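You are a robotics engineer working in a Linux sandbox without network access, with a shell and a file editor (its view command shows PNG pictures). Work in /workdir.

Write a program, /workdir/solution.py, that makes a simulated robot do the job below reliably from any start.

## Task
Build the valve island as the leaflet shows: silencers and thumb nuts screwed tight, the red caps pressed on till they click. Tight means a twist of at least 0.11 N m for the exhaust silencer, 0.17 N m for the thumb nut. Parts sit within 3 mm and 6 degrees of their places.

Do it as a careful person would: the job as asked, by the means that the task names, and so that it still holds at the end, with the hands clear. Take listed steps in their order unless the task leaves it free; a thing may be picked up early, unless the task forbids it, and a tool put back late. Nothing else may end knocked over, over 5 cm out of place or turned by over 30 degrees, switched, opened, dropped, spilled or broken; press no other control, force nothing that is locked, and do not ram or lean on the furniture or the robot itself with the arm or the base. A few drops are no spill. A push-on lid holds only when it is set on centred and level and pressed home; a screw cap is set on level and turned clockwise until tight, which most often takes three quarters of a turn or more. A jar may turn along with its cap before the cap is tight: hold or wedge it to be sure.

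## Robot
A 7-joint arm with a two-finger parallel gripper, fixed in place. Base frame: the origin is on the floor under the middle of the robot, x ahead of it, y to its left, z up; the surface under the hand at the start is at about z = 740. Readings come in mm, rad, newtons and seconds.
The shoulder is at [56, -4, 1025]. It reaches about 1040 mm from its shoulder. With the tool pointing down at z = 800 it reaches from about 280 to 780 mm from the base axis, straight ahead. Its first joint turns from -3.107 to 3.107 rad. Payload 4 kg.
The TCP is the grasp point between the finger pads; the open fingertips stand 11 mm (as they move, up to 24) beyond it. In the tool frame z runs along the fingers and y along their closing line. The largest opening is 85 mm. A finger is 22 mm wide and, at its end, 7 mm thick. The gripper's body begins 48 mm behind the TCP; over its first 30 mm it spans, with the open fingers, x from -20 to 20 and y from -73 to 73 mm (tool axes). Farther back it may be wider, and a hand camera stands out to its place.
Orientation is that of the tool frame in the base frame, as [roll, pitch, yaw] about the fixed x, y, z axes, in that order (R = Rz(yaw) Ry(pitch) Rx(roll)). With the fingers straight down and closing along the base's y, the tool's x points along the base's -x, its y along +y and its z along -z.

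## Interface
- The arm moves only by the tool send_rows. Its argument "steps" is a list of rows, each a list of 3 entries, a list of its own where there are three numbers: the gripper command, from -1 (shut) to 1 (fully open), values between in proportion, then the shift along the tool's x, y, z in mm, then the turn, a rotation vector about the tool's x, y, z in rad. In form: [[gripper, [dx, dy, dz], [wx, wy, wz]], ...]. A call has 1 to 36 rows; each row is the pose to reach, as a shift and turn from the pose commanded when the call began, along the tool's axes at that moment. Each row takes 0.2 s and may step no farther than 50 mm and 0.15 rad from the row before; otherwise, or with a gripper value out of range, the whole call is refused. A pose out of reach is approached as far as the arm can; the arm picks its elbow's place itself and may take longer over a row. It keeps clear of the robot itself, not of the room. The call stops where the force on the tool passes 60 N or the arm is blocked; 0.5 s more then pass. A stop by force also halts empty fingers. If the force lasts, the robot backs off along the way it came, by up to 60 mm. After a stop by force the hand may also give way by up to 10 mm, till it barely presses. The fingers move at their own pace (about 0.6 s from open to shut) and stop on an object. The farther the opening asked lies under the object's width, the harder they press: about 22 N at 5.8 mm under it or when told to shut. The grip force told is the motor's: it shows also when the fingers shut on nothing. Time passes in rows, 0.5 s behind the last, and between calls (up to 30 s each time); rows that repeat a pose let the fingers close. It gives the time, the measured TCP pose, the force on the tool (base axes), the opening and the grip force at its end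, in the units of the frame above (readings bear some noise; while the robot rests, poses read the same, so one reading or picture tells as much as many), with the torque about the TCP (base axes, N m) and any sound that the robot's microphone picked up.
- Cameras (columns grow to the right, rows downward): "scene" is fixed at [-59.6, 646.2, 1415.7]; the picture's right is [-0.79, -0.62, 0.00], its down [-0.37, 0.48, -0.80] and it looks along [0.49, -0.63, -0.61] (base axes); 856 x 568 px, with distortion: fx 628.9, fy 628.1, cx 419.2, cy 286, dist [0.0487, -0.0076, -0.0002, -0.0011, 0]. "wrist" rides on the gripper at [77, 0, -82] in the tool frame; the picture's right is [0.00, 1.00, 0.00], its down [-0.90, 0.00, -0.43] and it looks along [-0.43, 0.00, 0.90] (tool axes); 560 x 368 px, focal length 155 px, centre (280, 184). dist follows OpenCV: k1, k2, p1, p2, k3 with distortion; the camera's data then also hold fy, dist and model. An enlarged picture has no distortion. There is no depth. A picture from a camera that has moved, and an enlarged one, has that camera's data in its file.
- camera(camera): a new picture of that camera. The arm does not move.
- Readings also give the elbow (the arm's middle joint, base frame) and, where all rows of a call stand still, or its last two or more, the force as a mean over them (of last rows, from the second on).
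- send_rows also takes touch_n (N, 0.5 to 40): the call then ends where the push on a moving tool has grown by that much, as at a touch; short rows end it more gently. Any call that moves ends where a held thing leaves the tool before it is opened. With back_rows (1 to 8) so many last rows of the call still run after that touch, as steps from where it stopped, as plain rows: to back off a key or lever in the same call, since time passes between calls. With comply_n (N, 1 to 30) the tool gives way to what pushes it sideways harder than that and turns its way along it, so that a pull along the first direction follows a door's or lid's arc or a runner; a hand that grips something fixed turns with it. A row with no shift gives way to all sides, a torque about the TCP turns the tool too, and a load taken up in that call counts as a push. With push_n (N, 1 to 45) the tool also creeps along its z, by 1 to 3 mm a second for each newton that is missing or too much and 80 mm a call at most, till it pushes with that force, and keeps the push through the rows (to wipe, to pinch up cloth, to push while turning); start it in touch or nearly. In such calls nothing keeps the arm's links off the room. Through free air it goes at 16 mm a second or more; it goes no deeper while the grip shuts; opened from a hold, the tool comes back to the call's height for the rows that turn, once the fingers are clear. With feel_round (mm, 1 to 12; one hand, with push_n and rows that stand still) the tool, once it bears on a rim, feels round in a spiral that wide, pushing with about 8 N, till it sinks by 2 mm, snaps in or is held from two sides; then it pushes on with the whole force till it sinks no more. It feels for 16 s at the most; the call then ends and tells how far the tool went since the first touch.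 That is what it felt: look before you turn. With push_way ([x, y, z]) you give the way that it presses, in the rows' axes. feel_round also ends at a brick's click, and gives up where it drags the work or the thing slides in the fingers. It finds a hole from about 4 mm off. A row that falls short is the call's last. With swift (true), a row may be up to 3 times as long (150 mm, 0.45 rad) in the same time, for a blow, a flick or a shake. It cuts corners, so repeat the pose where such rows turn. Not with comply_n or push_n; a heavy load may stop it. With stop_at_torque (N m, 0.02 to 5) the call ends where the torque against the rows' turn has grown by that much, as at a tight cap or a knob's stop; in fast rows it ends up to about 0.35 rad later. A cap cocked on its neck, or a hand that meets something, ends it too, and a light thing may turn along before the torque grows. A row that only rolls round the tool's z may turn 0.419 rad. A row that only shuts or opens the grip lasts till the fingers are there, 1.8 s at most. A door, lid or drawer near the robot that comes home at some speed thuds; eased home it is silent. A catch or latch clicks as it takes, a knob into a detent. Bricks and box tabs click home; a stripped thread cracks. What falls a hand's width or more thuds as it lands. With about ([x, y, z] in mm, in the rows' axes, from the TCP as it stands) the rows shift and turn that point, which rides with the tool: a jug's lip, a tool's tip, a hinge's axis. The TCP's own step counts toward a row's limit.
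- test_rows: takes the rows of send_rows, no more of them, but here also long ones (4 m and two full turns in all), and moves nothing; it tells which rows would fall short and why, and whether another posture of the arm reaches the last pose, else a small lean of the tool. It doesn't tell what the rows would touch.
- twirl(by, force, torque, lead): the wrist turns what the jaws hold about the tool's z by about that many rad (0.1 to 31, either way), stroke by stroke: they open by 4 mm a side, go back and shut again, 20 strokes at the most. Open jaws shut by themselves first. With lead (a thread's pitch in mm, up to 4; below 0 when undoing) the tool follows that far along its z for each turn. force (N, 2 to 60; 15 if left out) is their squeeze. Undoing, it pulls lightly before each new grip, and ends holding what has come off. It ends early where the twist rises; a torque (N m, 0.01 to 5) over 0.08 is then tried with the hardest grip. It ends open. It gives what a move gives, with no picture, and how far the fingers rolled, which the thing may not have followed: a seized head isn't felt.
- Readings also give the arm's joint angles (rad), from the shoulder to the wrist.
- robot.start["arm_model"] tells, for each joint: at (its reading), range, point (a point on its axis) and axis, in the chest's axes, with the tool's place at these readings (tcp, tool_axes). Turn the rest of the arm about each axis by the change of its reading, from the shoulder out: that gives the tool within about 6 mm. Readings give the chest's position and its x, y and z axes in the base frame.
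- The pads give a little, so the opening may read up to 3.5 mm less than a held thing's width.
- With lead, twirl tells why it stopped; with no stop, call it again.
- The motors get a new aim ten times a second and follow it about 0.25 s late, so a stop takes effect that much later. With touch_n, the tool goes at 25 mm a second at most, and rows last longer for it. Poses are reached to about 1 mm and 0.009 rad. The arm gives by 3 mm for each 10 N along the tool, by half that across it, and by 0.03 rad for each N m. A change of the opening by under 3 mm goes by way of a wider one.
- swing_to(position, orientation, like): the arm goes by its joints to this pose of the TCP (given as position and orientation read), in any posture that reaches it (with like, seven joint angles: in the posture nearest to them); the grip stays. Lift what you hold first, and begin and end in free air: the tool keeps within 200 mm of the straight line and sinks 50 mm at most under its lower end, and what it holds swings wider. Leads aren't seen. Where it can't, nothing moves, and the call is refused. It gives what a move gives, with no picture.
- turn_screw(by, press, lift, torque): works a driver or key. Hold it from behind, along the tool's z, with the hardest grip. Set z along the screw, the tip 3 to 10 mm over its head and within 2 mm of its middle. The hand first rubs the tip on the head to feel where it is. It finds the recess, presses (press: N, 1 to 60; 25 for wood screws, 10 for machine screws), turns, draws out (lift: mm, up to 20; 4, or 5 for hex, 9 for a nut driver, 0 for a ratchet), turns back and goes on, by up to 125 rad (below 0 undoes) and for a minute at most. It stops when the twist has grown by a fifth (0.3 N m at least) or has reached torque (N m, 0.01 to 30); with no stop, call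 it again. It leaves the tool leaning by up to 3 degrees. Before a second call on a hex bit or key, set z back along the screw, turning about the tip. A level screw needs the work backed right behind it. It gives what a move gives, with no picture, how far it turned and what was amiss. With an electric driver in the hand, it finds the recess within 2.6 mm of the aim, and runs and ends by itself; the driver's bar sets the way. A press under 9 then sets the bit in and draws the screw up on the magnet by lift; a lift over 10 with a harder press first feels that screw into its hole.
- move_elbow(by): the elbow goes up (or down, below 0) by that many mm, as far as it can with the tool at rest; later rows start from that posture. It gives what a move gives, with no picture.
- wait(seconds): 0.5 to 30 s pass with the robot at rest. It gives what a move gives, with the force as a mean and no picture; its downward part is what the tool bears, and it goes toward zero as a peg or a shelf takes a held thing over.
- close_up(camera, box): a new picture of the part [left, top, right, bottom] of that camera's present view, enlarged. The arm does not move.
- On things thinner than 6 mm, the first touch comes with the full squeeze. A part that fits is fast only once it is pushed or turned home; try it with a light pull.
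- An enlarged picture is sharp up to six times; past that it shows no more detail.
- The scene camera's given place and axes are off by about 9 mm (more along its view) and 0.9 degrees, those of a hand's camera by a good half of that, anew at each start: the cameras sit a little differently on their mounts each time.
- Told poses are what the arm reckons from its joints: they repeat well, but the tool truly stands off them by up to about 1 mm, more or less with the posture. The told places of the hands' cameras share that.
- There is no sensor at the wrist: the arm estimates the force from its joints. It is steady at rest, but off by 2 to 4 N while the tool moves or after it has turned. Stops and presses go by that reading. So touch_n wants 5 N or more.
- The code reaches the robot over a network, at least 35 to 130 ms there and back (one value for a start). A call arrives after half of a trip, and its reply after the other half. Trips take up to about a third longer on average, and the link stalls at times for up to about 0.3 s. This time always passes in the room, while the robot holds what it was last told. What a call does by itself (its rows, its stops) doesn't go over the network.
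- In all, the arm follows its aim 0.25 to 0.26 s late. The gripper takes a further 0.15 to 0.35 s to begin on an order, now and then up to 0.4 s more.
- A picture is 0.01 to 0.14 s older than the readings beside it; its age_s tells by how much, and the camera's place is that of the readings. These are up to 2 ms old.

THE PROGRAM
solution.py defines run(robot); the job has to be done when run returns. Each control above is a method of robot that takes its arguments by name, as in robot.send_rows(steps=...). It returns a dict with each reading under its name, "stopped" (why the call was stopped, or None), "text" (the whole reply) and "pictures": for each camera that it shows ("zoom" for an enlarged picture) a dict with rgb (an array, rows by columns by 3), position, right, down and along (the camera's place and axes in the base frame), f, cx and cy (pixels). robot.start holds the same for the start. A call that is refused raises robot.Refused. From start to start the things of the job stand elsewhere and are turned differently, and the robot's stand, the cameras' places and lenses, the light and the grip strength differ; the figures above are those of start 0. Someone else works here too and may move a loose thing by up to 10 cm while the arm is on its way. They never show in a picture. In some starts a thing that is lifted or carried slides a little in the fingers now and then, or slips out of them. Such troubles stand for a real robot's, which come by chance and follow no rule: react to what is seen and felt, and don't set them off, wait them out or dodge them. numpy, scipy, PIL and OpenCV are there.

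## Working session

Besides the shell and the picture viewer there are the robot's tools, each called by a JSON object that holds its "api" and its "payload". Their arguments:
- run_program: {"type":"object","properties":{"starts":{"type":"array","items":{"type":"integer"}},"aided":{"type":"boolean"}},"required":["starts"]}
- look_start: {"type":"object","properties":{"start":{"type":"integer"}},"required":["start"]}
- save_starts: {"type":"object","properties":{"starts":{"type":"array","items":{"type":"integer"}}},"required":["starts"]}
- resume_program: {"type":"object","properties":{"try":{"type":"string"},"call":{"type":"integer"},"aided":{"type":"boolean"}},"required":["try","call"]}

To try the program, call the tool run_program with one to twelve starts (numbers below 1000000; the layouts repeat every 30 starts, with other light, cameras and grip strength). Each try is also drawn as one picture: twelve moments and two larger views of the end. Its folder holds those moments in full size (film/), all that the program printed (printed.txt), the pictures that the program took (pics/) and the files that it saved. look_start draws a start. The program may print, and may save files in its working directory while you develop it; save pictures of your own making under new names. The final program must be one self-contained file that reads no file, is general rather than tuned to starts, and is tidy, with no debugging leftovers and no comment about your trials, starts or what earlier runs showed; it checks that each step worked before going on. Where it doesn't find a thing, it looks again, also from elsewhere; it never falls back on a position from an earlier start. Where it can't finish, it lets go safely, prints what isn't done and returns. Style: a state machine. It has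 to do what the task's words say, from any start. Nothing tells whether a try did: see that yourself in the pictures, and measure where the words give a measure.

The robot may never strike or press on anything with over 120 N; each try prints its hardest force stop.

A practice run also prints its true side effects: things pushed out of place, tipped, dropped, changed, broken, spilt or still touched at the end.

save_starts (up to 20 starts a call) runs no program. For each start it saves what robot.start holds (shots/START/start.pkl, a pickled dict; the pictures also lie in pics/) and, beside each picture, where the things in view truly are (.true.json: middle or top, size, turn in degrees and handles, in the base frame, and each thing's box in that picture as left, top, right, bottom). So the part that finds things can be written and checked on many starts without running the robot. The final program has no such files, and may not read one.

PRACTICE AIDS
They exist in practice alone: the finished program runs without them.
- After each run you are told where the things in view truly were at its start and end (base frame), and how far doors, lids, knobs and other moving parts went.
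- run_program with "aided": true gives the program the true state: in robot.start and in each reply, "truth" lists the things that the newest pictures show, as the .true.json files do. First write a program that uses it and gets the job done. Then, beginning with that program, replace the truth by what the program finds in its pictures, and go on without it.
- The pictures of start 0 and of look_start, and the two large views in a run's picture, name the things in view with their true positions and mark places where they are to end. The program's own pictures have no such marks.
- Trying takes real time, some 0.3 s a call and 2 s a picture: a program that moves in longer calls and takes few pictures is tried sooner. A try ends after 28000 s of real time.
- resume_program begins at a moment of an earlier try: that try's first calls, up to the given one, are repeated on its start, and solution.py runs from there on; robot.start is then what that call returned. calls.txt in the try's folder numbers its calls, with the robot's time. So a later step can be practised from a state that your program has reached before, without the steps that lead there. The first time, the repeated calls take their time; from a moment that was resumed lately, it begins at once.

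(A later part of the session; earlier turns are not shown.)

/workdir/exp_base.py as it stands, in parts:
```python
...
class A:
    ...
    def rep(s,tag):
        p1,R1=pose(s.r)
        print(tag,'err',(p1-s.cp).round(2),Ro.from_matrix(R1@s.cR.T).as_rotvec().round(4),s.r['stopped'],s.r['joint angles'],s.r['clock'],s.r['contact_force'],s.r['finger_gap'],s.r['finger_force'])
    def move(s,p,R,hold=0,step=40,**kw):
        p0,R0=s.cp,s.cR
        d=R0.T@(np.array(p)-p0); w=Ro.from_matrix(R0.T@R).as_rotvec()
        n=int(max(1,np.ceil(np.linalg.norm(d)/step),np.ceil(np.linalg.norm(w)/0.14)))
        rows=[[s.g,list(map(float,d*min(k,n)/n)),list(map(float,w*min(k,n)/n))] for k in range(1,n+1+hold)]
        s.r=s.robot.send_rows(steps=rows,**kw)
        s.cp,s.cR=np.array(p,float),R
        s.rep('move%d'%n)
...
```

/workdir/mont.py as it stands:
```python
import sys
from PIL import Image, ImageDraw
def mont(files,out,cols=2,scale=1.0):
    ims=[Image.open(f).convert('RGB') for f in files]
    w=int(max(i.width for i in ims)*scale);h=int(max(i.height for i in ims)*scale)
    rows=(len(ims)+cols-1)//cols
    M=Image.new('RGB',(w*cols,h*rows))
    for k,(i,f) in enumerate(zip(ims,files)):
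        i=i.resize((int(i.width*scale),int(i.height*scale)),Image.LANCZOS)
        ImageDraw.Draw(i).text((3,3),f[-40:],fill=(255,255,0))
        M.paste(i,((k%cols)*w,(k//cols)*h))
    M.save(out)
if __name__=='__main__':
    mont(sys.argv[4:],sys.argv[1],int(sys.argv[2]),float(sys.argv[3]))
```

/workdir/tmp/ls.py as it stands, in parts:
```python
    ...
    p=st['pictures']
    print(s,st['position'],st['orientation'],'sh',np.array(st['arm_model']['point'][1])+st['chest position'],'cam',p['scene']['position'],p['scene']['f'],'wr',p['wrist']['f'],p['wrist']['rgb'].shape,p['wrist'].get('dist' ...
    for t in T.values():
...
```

```bash
cd /workdir; grep -v '^   fine' runs/008_start0/printed.txt | sed 's/| orientation: [^|]*//; s/the force on the tool changed.*/TOUCH/; s/contact_force/F/; s/| moment: [^|]*//; s/finger_//g' | cut -c1-330 | head -62; F=($(ls runs/008_start0/pics/*.png | tail -n +3)); echo ${#F[@]}; python3 mont.py tmp/a.png 4 0.8 ${F[@]:0:20}; python3 mont.py tmp/b.png 5 0.55 ${F[@]:20:30}
```

```text
     clock: 411.7 | position: [533.3, 178.8, 774.4] | F: [-0.3, 1.2, 0.4] | mean force: [-0.22, 1.2, 0.5] | gap: 52.1 | force: 22.1
T [ 465.121  -147.3899  801.4194]
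     clock: 422.7 | position: [465.4, -148.2, 801.1] | F: [0.8, -0.6, 0.8] | gap: 52.1 | force: 22.5 | stopped in row 7: TOUCH
     clock: 439.9 | position: [465.1, -147.7, 800.6] | F: [3.8, 0.1, 5.6] | mean force: [1.5, -1.58, 6.67] | gap: 52.1 | force: 21.5 | the tool went since the first touch: [-0.2, 0.2, -0.6]
     clock: 454.9 | position: [353.8, -7.0, 771.0] | F: [2.0, -0.1, -1.1] | mean force: [1.7, -0.06, -0.76] | gap: 52.1 | force: 21.3
T [ 465.212  -182.3898  801.4194]
     clock: 464.2 | position: [465.3, -182.2, 808.7] | F: [1.1, -0.7, 0.8] | gap: 52.1 | force: 21.7 | stopped in row 4: TOUCH
     clock: 481.3 | position: [465.2, -182.3, 808.3] | F: [4.7, 4.4, 7.1] | mean force: [2.37, 1.7, 7.44] | gap: 52.1 | force: 21.6 | the tool went since the first touch: [0.0, -0.1, -0.3]
     clock: 495.9 | position: [508.8, -409.7, 782.2] | F: [1.4, 0.2, -0.4] | mean force: [1.47, 0.31, -0.51] | gap: 16.0 | force: 22.2
T [ 451.03   -112.4264  825.2362]
     clock: 509.1 | position: [451.8, -113.1, 825.2] | F: [-0.8, 0.4, 1.1] | gap: 16.0 | force: 21.5 | stopped in row 13: TOUCH
     clock: 516.7 | position: [450.4, -112.2, 824.8] | F: [-0.5, 0.9, -0.4] | mean force: [-1.31, 1.75, 7.09] | gap: 16.0 | force: 22.0 | the tool went since the first touch: [-1.4, 1.2, -0.4] | stopped in row 8: it sank and bears again, or is held from two sides; the commanded pose is now the measured one
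real 161.6463680267334
     clock: 531.3 | position: [295.9, -221.5, 773.4] | F: [0.0, 1.0, 0.5] | mean force: [0.01, 0.98, 0.47] | gap: 24.3 | force: 21.5
T [450.7674 -11.4267 847.8446]
     clock: 541.3 | position: [451.4, -11.7, 846.3] | F: [-0.6, 0.6, 0.2] | gap: 24.3 | force: 21.9 | stopped in row 6: TOUCH
     clock: 543.5 | position: [451.4, -11.7, 846.3] | F: [-2.3, 0.7, 6.6] | mean force: [-2.09, 0.74, 5.94] | gap: 24.3 | force: 21.8
     clock: 560.2 | position: [451.2, -11.4, 844.7] | F: [1.7, 0.4, 7.4] | mean force: [0.21, -0.58, 7.66] | gap: 23.9 | force: 22.0 | the tool went since the first touch: [-0.1, -0.1, -1.5]
     clock: 623.3 | position: [451.2, -11.5, 842.6] | F: [-5.7, 1.2, 2.4] | mean force: [-5.72, 1.11, 2.27] | gap: 37.6 | force: 0.0 | fingers rolled: 16.406 | strokes: 6
real 346.0473988056183
     clock: 695.8 | position: [451.0, -11.2, 840.4] | F: [-5.0, 0.5, 2.9] | mean force: [-5.23, 0.48, 2.97] | gap: 37.6 | force: 0.0 | fingers rolled: 15.708 | strokes: 6
real 458.7442626953125
     clock: 767.9 | position: [450.9, -11.2, 838.5] | F: [-5.1, 0.8, 1.6] | mean force: [-5.22, 0.8, 1.61] | gap: 37.6 | force: 0.1 | fingers rolled: 15.708 | strokes: 6
real 566.9271116256714
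     clock: 845.3 | position: [449.9, -11.2, 839.0] | F: [-0.5, 0.3, -0.3] | mean force: [-0.52, 0.38, -0.4] | gap: 36.9 | force: 0.0 | fingers rolled: 13.282 | strokes: 7 | stopped: the twist at the wrist rose to the torque asked for
real 699.0790560245514
     clock: 857.6 | position: [479.1, -613.2, 770.1] | F: [-0.7, 0.4, 0.5] | mean force: [-0.69, 0.37, 0.44] | gap: 24.7 | force: 21.9
     clock: 867.9 | position: [295.2, -218.5, 770.2] | F: [0.0, -0.1, -0.5] | gap: 24.7 | force: 21.1 | stopped in row 6: TOUCH
     clock: 885.3 | position: [297.0, -222.0, 773.4] | F: [-1.2, 0.6, 1.0] | mean force: [-1.15, 0.67, 1.01] | gap: 24.7 | force: 21.5
T [ 451.2926 -213.4261  847.8446]
     clock: 894.1 | position: [450.7, -206.0, 836.0] | F: [0.5, -3.1, 3.0] | gap: 45.2 | force: 7.1 | heard: thud | stopped in row 1: TOUCH
     clock: 896.3 | position: [451.6, -206.5, 833.2] | F: [0.6, -3.9, 4.8] | mean force: [0.49, -3.23, 4.22] | gap: 44.5 | force: 6.8
     clock: 902.3 | position: [452.7, -208.0, 827.8] | F: [0.2, 0.5, 4.7] | mean force: [0.7, -2.2, 7.04] | gap: 44.8 | force: 4.4 | the tool went since the first touch: [1.3, -1.2, -5.3] | stopped in row 8: it sank and bears again, or is held from two sides; the commanded pose is now the measured one
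     clock: 921.9 | position: [446.7, -229.0, 823.0] | F: [0.7, -2.3, -0.8] | mean force: [0.59, -2.1, -0.86] | gap: 0.0 | force: 17.4 | fingers rolled: 1.047 | strokes: 2 | stopped: the grip shut on nothing
real 794.0196454524994
     clock: 936.2 | position: [581.5, 14.0, 776.2] | F: [0.7, 0.3, 0.1] | mean force: [0.71, 0.38, 0.11] | gap: 22.8 | force: 21.9
T [478.848  -42.3538 834.9627]
     clock: 946.0 | position: [478.8, -42.8, 869.0] | F: [-0.7, 0.2, 0.1] | gap: 22.8 | force: 21.4 | stopped in row 6: TOUCH
     clock: 952.8 | position: [476.5, -41.4, 834.6] | F: [0.0, 0.1, -0.2] | mean force: [-0.19, -0.18, 4.45] | gap: 22.8 | force: 22.3 | the tool went since the first touch: [-2.6, 1.3, -34.2] | stopped in row 8: it sank and bears again, or is held from two sides; the commanded pose is now the measured one
     clock: 964.8 | position: [583.1, 130.5, 779.9] | F: [1.3, -0.7, -1.2] | mean force: [1.37, -0.63, -1.13] | gap: 22.8 | force: 22.0
T [478.939  -77.3537 834.9627]
     clock: 972.0 | position: [479.5, -77.9, 868.8] | F: [-0.3, 0.5, 0.9] | gap: 22.8 | force: 21.9 | stopped in row 6: TOUCH
     clock: 978.8 | position: [476.5, -75.8, 834.6] | F: [0.9, 0.5, 0.7] | mean force: [-0.03, 0.82, 4.69] | gap: 22.8 | force: 21.5 | the tool went since the first touch: [-3.0, 1.8, -34.1] | stopped in row 8: it sank and bears again, or is held from two sides; the commanded pose is now the measured one
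     clock: 994.8 | position: [611.4, 203.0, 775.4] | F: [1.6, 0.4, 1.0] | mean force: [1.46, 0.48, 0.52] | gap: 16.7 | force: 21.5
T [478.848  -42.3538 854.2103]
     clock: 1005.5 | position: [479.1, -42.9, 864.1] | F: [0.2, 0.2, 2.2] | gap: 16.7 | force: 22.0 | stopped in row 5: TOUCH
     clock: 1007.6 | position: [479.7, -42.9, 863.8] | F: [0.0, -0.7, 6.9] | mean force: [-0.18, 0.01, 5.57] | gap: 16.7 | force: 21.9
     clock: 1009.8 | position: [479.8, -42.8, 863.7] | F: [-1.2, -0.4, 10.8] | mean force: [-1.05, -0.37, 9.79] | gap: 16.7 | force: 21.7
     clock: 1012.0 | position: [480.2, -43.2, 863.4] | F: [-2.1, -0.8, 14.3] | mean force: [-1.73, -0.33, 14.05] | gap: 16.7 | force: 21.6
     clock: 1014.2 | position: [481.3, -44.2, 862.6] | F: [-1.9, -0.7, 20.9] | mean force: [-2.18, -0.18, 19.04] | gap: 16.7 | force: 21.6
     clock: 1016.4 | position: [478.7, -46.3, 848.0] | F: [-5.2, -5.5, 20.0] | mean force: [-2.08, -3.9, 17.95] | gap: 16.7 | force: 21.8
     clock: 1018.6 | position: [478.7, -46.4, 848.0] | F: [-7.4, -5.5, 30.0] | mean force: [-7.22, -5.51, 29.17] | gap: 16.7 | force: 21.6
     clock: 1034.5 | position: [610.2, 248.6, 775.1] | F: [1.7, 1.3, 2.0] | mean force: [1.6, 1.1, 1.52] | gap: 16.7 | force: 22.0
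T [478.939  -77.3537 854.2103]
     clock: 1042.1 | position: [480.1, -77.3, 864.1] | F: [-0.9, 0.3, 0.5] | gap: 16.7 | force: 21.5 | stopped in row 5: TOUCH
     clock: 1044.3 | position: [479.9, -77.2, 863.8] | F: [-0.4, 0.3, 5.6] | mean force: [-0.65, 0.31, 5.33] | gap: 16.7 | force: 22.4
     clock: 1046.5 | position: [480.2, -77.3, 863.7] | F: [-1.3, 0.5, 9.7] | mean force: [-1.76, 0.52, 9.65] | gap: 16.7 | force: 22.0
     clock: 1048.7 | position: [480.9, -78.0, 863.0] | F: [-1.9, 0.2, 14.9] | mean force: [-1.79, 0.3, 14.2] | gap: 16.7 | force: 22.1
     clock: 1050.9 | position: [479.5, -77.3, 851.4] | F: [-2.9, 0.0, 7.9] | mean force: [-1.93, -0.61, 14.5] | gap: 16.7 | force: 21.8 | heard: snap
     clock: 1053.1 | position: [478.4, -76.8, 847.9] | F: [-7.7, 2.2, 24.3] | mean force: [-7.13, 1.82, 21.98] | gap: 16.7 | force: 22.0
     clock: 1055.3 | position: [478.5, -76.9, 847.8] | F: [-9.1, 2.3, 30.0] | mean force: [-8.95, 2.28, 29.65] | gap: 16.7 | force: 21.2
real 1036.9986398220062
35
```

View /workdir/tmp/a.png

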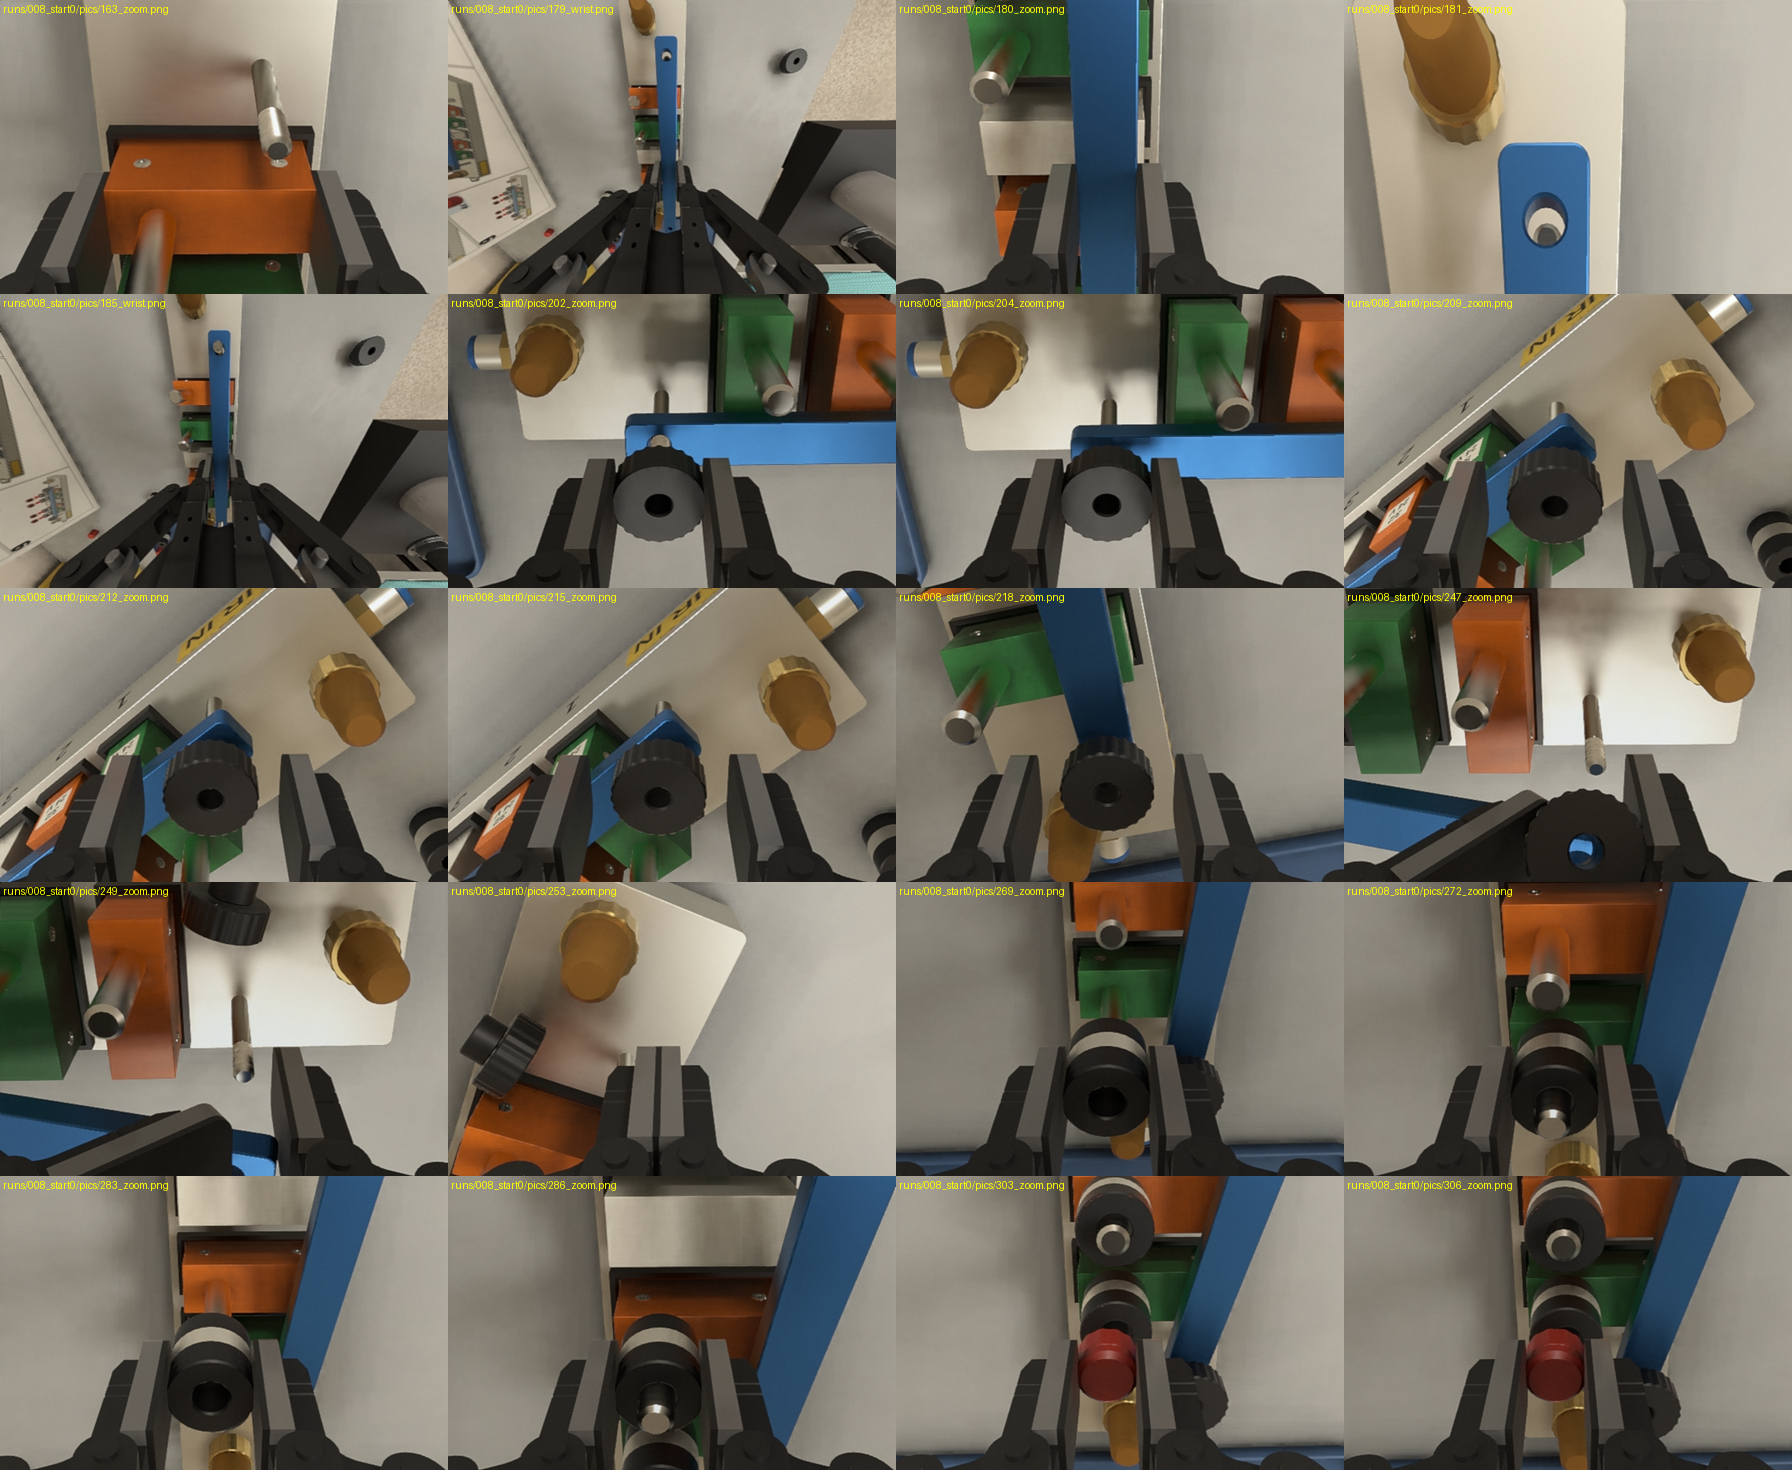

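```bash
mkdir -p /workdir/src; cd /workdir; cat > src/a_base.py <<'EOF'
"""Builds the valve island that the leaflet shows.

The hand camera is calibrated on the manifold, the bench is surveyed, and a state machine
takes each part through: find, pick, (set down nearer or upright), fit, check.
Lengths are in mm and angles in rad; poses are 4 x 4 matrices in the base frame.
"""
import cv2
import numpy as np
from scipy.optimize import least_squares
from scipy.spatial import ConvexHull
from scipy.spatial.transform import Rotation

# ---------------------------------------------------------------- geometry

X, Y, Z = np.eye(3)


def pose(position=(0, 0, 0), rotation=None):
    matrix = np.eye(4)
    matrix[:3, 3] = position
    if rotation is not None:
        matrix[:3, :3] = rotation
    return matrix


def rot(vector):
    return Rotation.from_rotvec(vector).as_matrix()


def rotvec(matrix):
    return Rotation.from_matrix(matrix[:3, :3]).as_rotvec()


def turn(vector):
    return pose(rotation=rot(vector))


def shift(x=0.0, y=0.0, z=0.0):
    return pose((x, y, z))


def inverse(matrix):
    return pose(-matrix[:3, :3].T @ matrix[:3, 3], matrix[:3, :3].T)


def apply(matrix, points):
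    return np.asarray(points, float) @ matrix[:3, :3].T + matrix[:3, 3]


def norm(vector):
    return np.linalg.norm(vector, axis=-1)


def wrap(angle):
    return (angle + np.pi) % (2 * np.pi) - np.pi


def heading(vector):
    return np.arctan2(vector[1], vector[0])


def ramp(value, low, high):
    """0 at low, 1 at high, in proportion between them."""
    return np.clip((value - low) / (high - low), 0, 1)


DOWN = turn(np.pi * X)


def pointing_down(position, yaw, lean=(0, 0, 0)):
    """A tool pose with the fingers down, then leant by a level rotation vector."""
    return pose(position) @ turn(lean) @ turn(yaw * Z) @ DOWN


def yaw_and_lean(tool):
    """The inverse of pointing_down."""
    axis = np.cross(-Z, tool[:3, 2])
    lean = axis * np.arctan2(norm(axis), -tool[2, 2]) / max(norm(axis), 1e-12)
    return heading(rot(-lean) @ tool[:3, 0]), lean


EOF
cat > src/c_arm.py <<'EOF'
# ---------------------------------------------------------------- arm and hand camera

CAMERA_MOUNT = pose((76.9, 0, -80.85), rot(-0.4453 * Y) @ rot(np.pi / 2 * Z))
WRIST_PICTURE = np.array([560, 368])
WRIST_FOCAL = 155.1
FULL_GAP = 85.0


class Trouble(Exception):
    """A step did not go as planned; the state machine decides what follows."""


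class View:
    """A picture with the pose of its camera."""

    def __init__(self, picture, correction=np.eye(4), gap=FULL_GAP):
        self.rgb = np.asarray(picture["rgb"])
        axes = np.array([picture["right"], picture["down"], picture["along"]], float).T
        self.told = pose(picture["position"], Rotation.from_matrix(axes).as_matrix())
        self.tool = self.told @ inverse(CAMERA_MOUNT)
        self.focal = picture["f"]
        self.centre = np.array([picture["cx"], picture["cy"]]) - 0.5
        self.size = np.array(self.rgb.shape[1::-1])
        self.gap = gap
        self.correct(correction)

    def correct(self, correction):
        self.pose = self.told @ correction
        self.eye = self.pose[:3, 3]

    def project(self, points):
        local = (points - self.eye) @ self.pose[:3, :3]
        return local[..., :2] / np.maximum(local[..., 2:], 1e-3) * self.focal + self.centre

    def on_level(self, pixels, z):
        """Where the rays through these pixels meet the level plane at height z."""
        flat = (np.asarray(pixels, float) - self.centre) / self.focal
        rays = flat @ self.pose[:3, :2].T + self.pose[:3, 2]
        return self.eye + rays * (z - self.eye[2]) / np.minimum(rays[..., 2:], -1e-3)

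    def scale(self, point):
        """Pixels per mm at a point."""
        return self.focal / max((point - self.eye) @ self.pose[:3, 2], 1.0)

    def contains(self, pixels, margin=0):
        return np.all((pixels >= margin) & (pixels <= self.size - 1 - margin), axis=-1)

    def plan(self, image, frame, x_range, y_range, step):
        """The image as it falls on the x-y plane of a frame, and which cells it covers."""
        xs, ys = np.meshgrid(np.arange(*x_range, step), np.arange(*y_range, step))
        pixels = self.project(apply(frame, np.dstack([xs, ys, 0 * xs])))
        return sample(image, pixels), self.contains(pixels)


def sample(image, pixels):
    """Bilinear values of an image at an array of pixels (n x m x 2)."""
    pixels = np.clip(pixels, -1e4, 1e4).astype(np.float32)
    return cv2.remap(image, pixels[..., 0], pixels[..., 1], cv2.INTER_LINEAR,
                     borderMode=cv2.BORDER_REPLICATE)


class Arm:
    """Moves the tool through poses of the base frame and keeps track of the commanded pose."""

    def __init__(self, robot):
        self.robot = robot
        model = robot.start["arm_model"]
        joints = np.array(model["point"]) + robot.start["chest position"]
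        self.shoulder = np.array([*joints[0, :2], joints[1, 2]])
        self.upper, self.fore = norm(joints[3] - joints[1]), norm(joints[5] - joints[3])
        self.hand = norm(joints[5] - robot.start["chest position"] - model["tcp"])
        self.limits = np.array(model["range"])
        self.correction = np.eye(4)
        self.bias, self.bias_count = np.zeros(3), 0
        self.opening = FULL_GAP
        self.aim, self.trust = None, 0
        self.take(robot.start)
        self.seen(robot.start["pictures"]["wrist"])

    # readings

    def take(self, reply, expected=None):
        """Notes a reply. Readings scatter about the commanded pose, so they are averaged."""
        self.reply = reply
        self.gap = reply["finger_gap"]
        self.joints = np.array(reply["joint angles"])
        self.stopped = reply.get("stopped") or ""
        self.heard = str(reply.get("heard") or "")
        self.force = np.array(reply.get("mean force") or reply["contact_force"])
        self.tool = pose(np.array(reply["position"]) + self.bias,
                         Rotation.from_euler("xyz", reply["orientation"]).as_matrix())
        if expected is not None:
            off, twist = self.tool[:3, 3] - expected[:3, 3], rotvec(self.tool @ inverse(expected))
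            if norm(off) < 3 and norm(twist) < 0.02:
                self.trust = min(self.trust + 1, 6)
                self.aim = pose(expected[:3, 3] + off / self.trust,
                                rot(twist / self.trust) @ expected[:3, :3])
                return
        self.aim, self.trust = self.tool.copy(), 1

    def seen(self, picture):
        """Makes a view of a hand picture, and keeps the pose readings in the pictures' frame."""
        view = View(picture, self.correction, self.gap)
        self.bias_count += 1
        change = (view.tool[:3, 3] - self.reply["position"] - self.bias) / min(self.bias_count, 12)
        self.bias = self.bias + change
        self.aim[:3, 3] += change
        self.tool = view.tool
        return view

    def look(self, point=None, zoom=1.0):
        """A hand picture, enlarged about a point."""
        if point is None:
            return self.seen(self.robot.camera(camera="wrist")["pictures"]["wrist"])
        local = apply(inverse(self.tool @ CAMERA_MOUNT @ self.correction), point)
        half = WRIST_PICTURE / 2 / zoom
        middle = local[:2] / max(local[2], 1.0) * WRIST_FOCAL + WRIST_PICTURE / 2
        middle = np.clip(middle, half, WRIST_PICTURE - half)
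        box = [int(round(v)) for v in (*(middle - half), *(middle + half))]
        return self.seen(self.robot.close_up(camera="wrist", box=box)["pictures"]["zoom"])

    # reach

    def posture(self, tool):
        """The joint angles for a tool pose with the elbow up, or None near the arm's limits."""
        wrist = tool[:3, 3] - self.hand * tool[:3, 2] - self.shoulder
        cosine = (wrist @ wrist - self.upper ** 2 - self.fore ** 2) / (2 * self.upper * self.fore)
        bend = np.arccos(np.clip(cosine, -1, 1))
        pitch = (np.arctan2(norm(wrist[:2]), wrist[2])
                 - np.arctan2(self.fore * np.sin(bend), self.upper + self.fore * np.cos(bend)))
        local = (rot(heading(wrist) * Z) @ rot((pitch + bend) * Y)).T @ tool[:3, :3]
        roll = np.arctan(local[1, 2] / (local[0, 2] + 1e-9))
        local = rot(-roll * Z) @ local
        flex = np.arctan2(local[0, 2], local[2, 2])
        spin = wrap(np.pi - heading((rot(-flex * Y) @ local)[:, 0]))
        angles = np.array([heading(wrist), pitch, 0, bend, -roll, flex, spin])
        inside = (np.all(angles > self.limits[:, 0] + (0.1, 0.1, 0, 0.25, 0.1, 0.1, 0.15))
                  and np.all(angles < self.limits[:, 1] - (0.1, 0.1, 0, 0.03, 0.1, 0.1, 0.15)))
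        return angles if inside else None

    def azimuth(self, point):
        return heading(point[:2] - self.shoulder[:2])

    def radius(self, point):
        return norm(point[:2] - self.shoulder[:2])

    def spin(self, tool):
        """The tool's yaw against the outward direction; the last joint follows this closely."""
        return wrap(yaw_and_lean(tool)[0] - self.azimuth(tool[:3, 3]))

    def arc(self, start, end, count):
        """Poses from start to end round the shoulder, turning the way the last joint allows."""
        def polar(tool):
            point = tool[:3, 3]
            return np.r_[self.azimuth(point), self.radius(point), point[2], self.spin(tool),
                         yaw_and_lean(tool)[1]]
        first, last = polar(start), polar(end)
        if norm(start[:3, 3] - self.aim[:3, 3])  < 400 and abs(first[3] - self.joints[6]) > 4.5:
            first[3] += 2 * np.pi * np.sign(self.joints[6])
        poses = []
        for azimuth, radius, z, spin, *lean in np.linspace(first, last, count + 1)[1:]:
            point = self.shoulder + radius * np.array([np.cos(azimuth), np.sin(azimuth), 0])
            poses.append(pointing_down((*point[:2], z), azimuth + spin, lean))
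        return poses

    def swing(self, start, end):
        """An arc in steps that a row may take."""
        poses = [start] + self.arc(start, end, 12)
        steps = [inverse(a) @ b for a, b in zip(poses, poses[1:])]
        rows = 12 * max(max(norm(s[:3, 3]) / 45, norm(rotvec(s)) / 0.14) for s in steps)
        return self.arc(start, end, int(np.ceil(rows + 1e-6)))

    @staticmethod
    def line(start, end, step):
        """Poses along a straight line, at most step apart."""
        way, twist = end[:3, 3] - start[:3, 3], rotvec(end @ inverse(start))
        count = int(np.ceil(max(norm(way) / step, norm(twist) / 0.12, 1e-6)))
        return [pose(start[:3, 3] + way * t, rot(twist * t) @ start[:3, :3])
                for t in np.linspace(0, 1, count + 1)[1:]]

    # motion

    def rows(self, poses):
        local = [inverse(self.aim) @ target for target in poses]
        grip = float(np.clip(2 * self.opening / FULL_GAP - 1, -1, 1))
        return [[grip, p[:3, 3].tolist(), rotvec(p).tolist()] for p in local]

    def follow(self, poses, **options):
        """Goes through the poses; True if nothing stopped the move."""
        while poses:
            turned = [norm(rotvec(inverse(self.aim) @ p)) > 2.9 for p in poses[:36]] + [True]
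            count = turned.index(True)
            self.take(self.robot.send_rows(steps=self.rows(poses[:count]), **options),
                      poses[count - 1])
            if self.stopped or self.trust == 1:
                return False
            poses = poses[count:]
        return True

    def grip(self, opening):
        self.opening = opening
        self.take(self.robot.send_rows(steps=self.rows([self.aim])), self.aim)

    def raise_elbow(self):
        if abs(self.joints[2]) > 0.35:
            self.take(self.robot.move_elbow(by=200), self.aim)


EOF
cat > tmp/t_man.py <<'EOF'
import pickle,sys
exec(open('src/a_base.py').read()+open('src/c_arm.py').read())
def thin_dark(view,size):
    grey=cv2.GaussianBlur(view.rgb[...,1].astype(np.float32),(0,0),0.5)+8
    return 1-grey/cv2.morphologyEx(grey,cv2.MORPH_CLOSE,np.ones((size,size)))
def template(angle,step):
    c=np.arange(-100,100.01,0.5); xs,ys=np.meshgrid(c,c)
    x=xs*np.cos(angle)+ys*np.sin(angle); y=-xs*np.sin(angle)+ys*np.cos(angle)
    px=abs((x+17.5)%35-17.5); inside=abs(x)<87.5
    frame=(px<14)&(abs(y)<30)&~((px<10.5)&(abs(y)<26.5)); ring=(np.hypot(px,(y+7)%14-7)<4.4)&(abs(y)<21)
    t=(inside&(frame|ring)).astype(np.float32); m=((abs(x)<92)&(abs(y)<34)).astype(np.float32)
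    k=int(step*2); t=cv2.GaussianBlur(t,(0,0),3.5)[::k,::k]; m=m[::k,::k]
    t=(t-t[m>0].mean())*m
    return t/np.sqrt((t**2).sum()),m
def cands(view):
    step=2.5
    grey=np.log(view.rgb[...,1].astype(np.float32)+10)
    plan,ok=view.plan(grey,shift(z=773),(-400,1100),(-900,1100),step)
    plan=(plan-cv2.GaussianBlur(plan,(0,0),6))*ok
    best=(0,)
    for a in np.radians(np.arange(0,180,4)):
        t,m=template(a,step)
        s=-cv2.matchTemplate(plan,t,cv2.TM_CCORR)/np.sqrt(np.maximum(cv2.matchTemplate(plan**2,m,cv2.TM_CCORR),0)+2)
        _,v,_,(i,j)=cv2.minMaxLoc(s)
        if v>best[0]: best=(round(v,2),-300+i*step,-800+j*step,round(np.degrees(a)))
    return best
import time
for s in range(20):
    st=pickle.load(open(f'shots/{s}/start.pkl','rb')); t=time.time()
    print(s,cands(View(st['pictures']['scene'])),cands(View(st['pictures']['wrist'])),round(time.time()-t,1))
EOF
python3 tmp/t_man.py
```

```text
0 (0.33, 437.5, -67.5, 88) (0.55, 462.5, -122.5, 92) 1.6
1 (0.45, 495.0, 377.5, 136) (0.83, 507.5, 352.5, 136) 1.5
2 (0.74, 420.0, 330.0, 136) (0.72, 402.5, 320.0, 136) 1.4
3 (0.42, 472.5, 270.0, 136) (0.51, 425.0, 312.5, 136) 1.4
4 (0.47, 407.5, 310.0, 136) (0.69, 407.5, 322.5, 136) 1.4
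5 (0.38, 437.5, -85.0, 92) (0.64, 462.5, -120.0, 92) 1.4
6 (0.66, 490.0, 240.0, 136) (0.58, 455.0, 272.5, 136) 1.4
7 (0.8, 475.0, 315.0, 136) (0.75, 492.5, 317.5, 136) 1.4
8 (0.63, 445.0, 310.0, 136) (0.55, 480.0, 325.0, 136) 1.4
9 (0.38, 507.5, 7.5, 88) (0.65, 507.5, -10.0, 92) 1.4
10 (0.82, 387.5, 355.0, 136) (0.61, 385.0, 355.0, 136) 1.6
11 (0.64, 442.5, -10.0, 88) (0.67, 460.0, -7.5, 92) 1.5
12 (0.72, 537.5, 325.0, 136) (0.5, 557.5, 320.0, 136) 1.6
13 (0.65, 380.0, 352.5, 136) (0.76, 370.0, 352.5, 136) 1.5
14 (0.43, 422.5, 290.0, 136) (0.62, 447.5, 287.5, 136) 1.5
15 (0.8, 442.5, 427.5, 136) (0.35, 427.5, 435.0, 136) 1.4
16 (0.75, 477.5, 395.0, 136) (0.71, 485.0, 387.5, 136) 1.4
17 (0.72, 445.0, 412.5, 136) (0.8, 447.5, 427.5, 136) 1.4
18 (0.71, 497.5, 255.0, 136) (0.45, 462.5, 270.0, 136) 1.5
19 (0.46, 455.0, -75.0, 88) (0.5, 465.0, -127.5, 88) 1.4
```

```bash
cd /workdir; ls; ls src tmp runs shots | head -150; cat src/a_base.py
```

```text
exp_base.py
mont.py
pics
runs
shots
solution.py
src
start0
tmp
runs:
002_start0
003_start0
004_start0
005_start0
006_start0
007_start0
008_start0

shots:
0
1
10
11
12
13
14
15
16
17
18
19
2
3
4
5
6
7
8
9

src:
a_base.py
c_arm.py

tmp:
a.png
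b.png
ba.py
ba0.pkl
c.png
d.png
l1.py
ls.py
ls2.py
ls3.py
meas.py
meas2.py
meas3.py
t_man.py
"""Builds the valve island that the leaflet shows.

The hand camera is calibrated on the manifold, the bench is surveyed, and a state machine
takes each part through: find, pick, (set down nearer or upright), fit, check.
Lengths are in mm and angles in rad; poses are 4 x 4 matrices in the base frame.
"""
import cv2
import numpy as np
from scipy.optimize import least_squares
from scipy.spatial import ConvexHull
from scipy.spatial.transform import Rotation

# ---------------------------------------------------------------- geometry

X, Y, Z = np.eye(3)


def pose(position=(0, 0, 0), rotation=None):
    matrix = np.eye(4)
    matrix[:3, 3] = position
    if rotation is not None:
        matrix[:3, :3] = rotation
    return matrix


def rot(vector):
    return Rotation.from_rotvec(vector).as_matrix()


def rotvec(matrix):
    return Rotation.from_matrix(matrix[:3, :3]).as_rotvec()


def turn(vector):
    return pose(rotation=rot(vector))


def shift(x=0.0, y=0.0, z=0.0):
    return pose((x, y, z))


def inverse(matrix):
    return pose(-matrix[:3, :3].T @ matrix[:3, 3], matrix[:3, :3].T)


def apply(matrix, points):
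    return np.asarray(points, float) @ matrix[:3, :3].T + matrix[:3, 3]


def norm(vector):
    return np.linalg.norm(vector, axis=-1)


def wrap(angle):
    return (angle + np.pi) % (2 * np.pi) - np.pi


def heading(vector):
    return np.arctan2(vector[1], vector[0])


def ramp(value, low, high):
    """0 at low, 1 at high, in proportion between them."""
    return np.clip((value - low) / (high - low), 0, 1)


DOWN = turn(np.pi * X)


def pointing_down(position, yaw, lean=(0, 0, 0)):
    """A tool pose with the fingers down, then leant by a level rotation vector."""
    return pose(position) @ turn(lean) @ turn(yaw * Z) @ DOWN


def yaw_and_lean(tool):
    """The inverse of pointing_down."""
    axis = np.cross(-Z, tool[:3, 2])
    lean = axis * np.arctan2(norm(axis), -tool[2, 2]) / max(norm(axis), 1e-12)
    return heading(rot(-lean) @ tool[:3, 0]), lean
```

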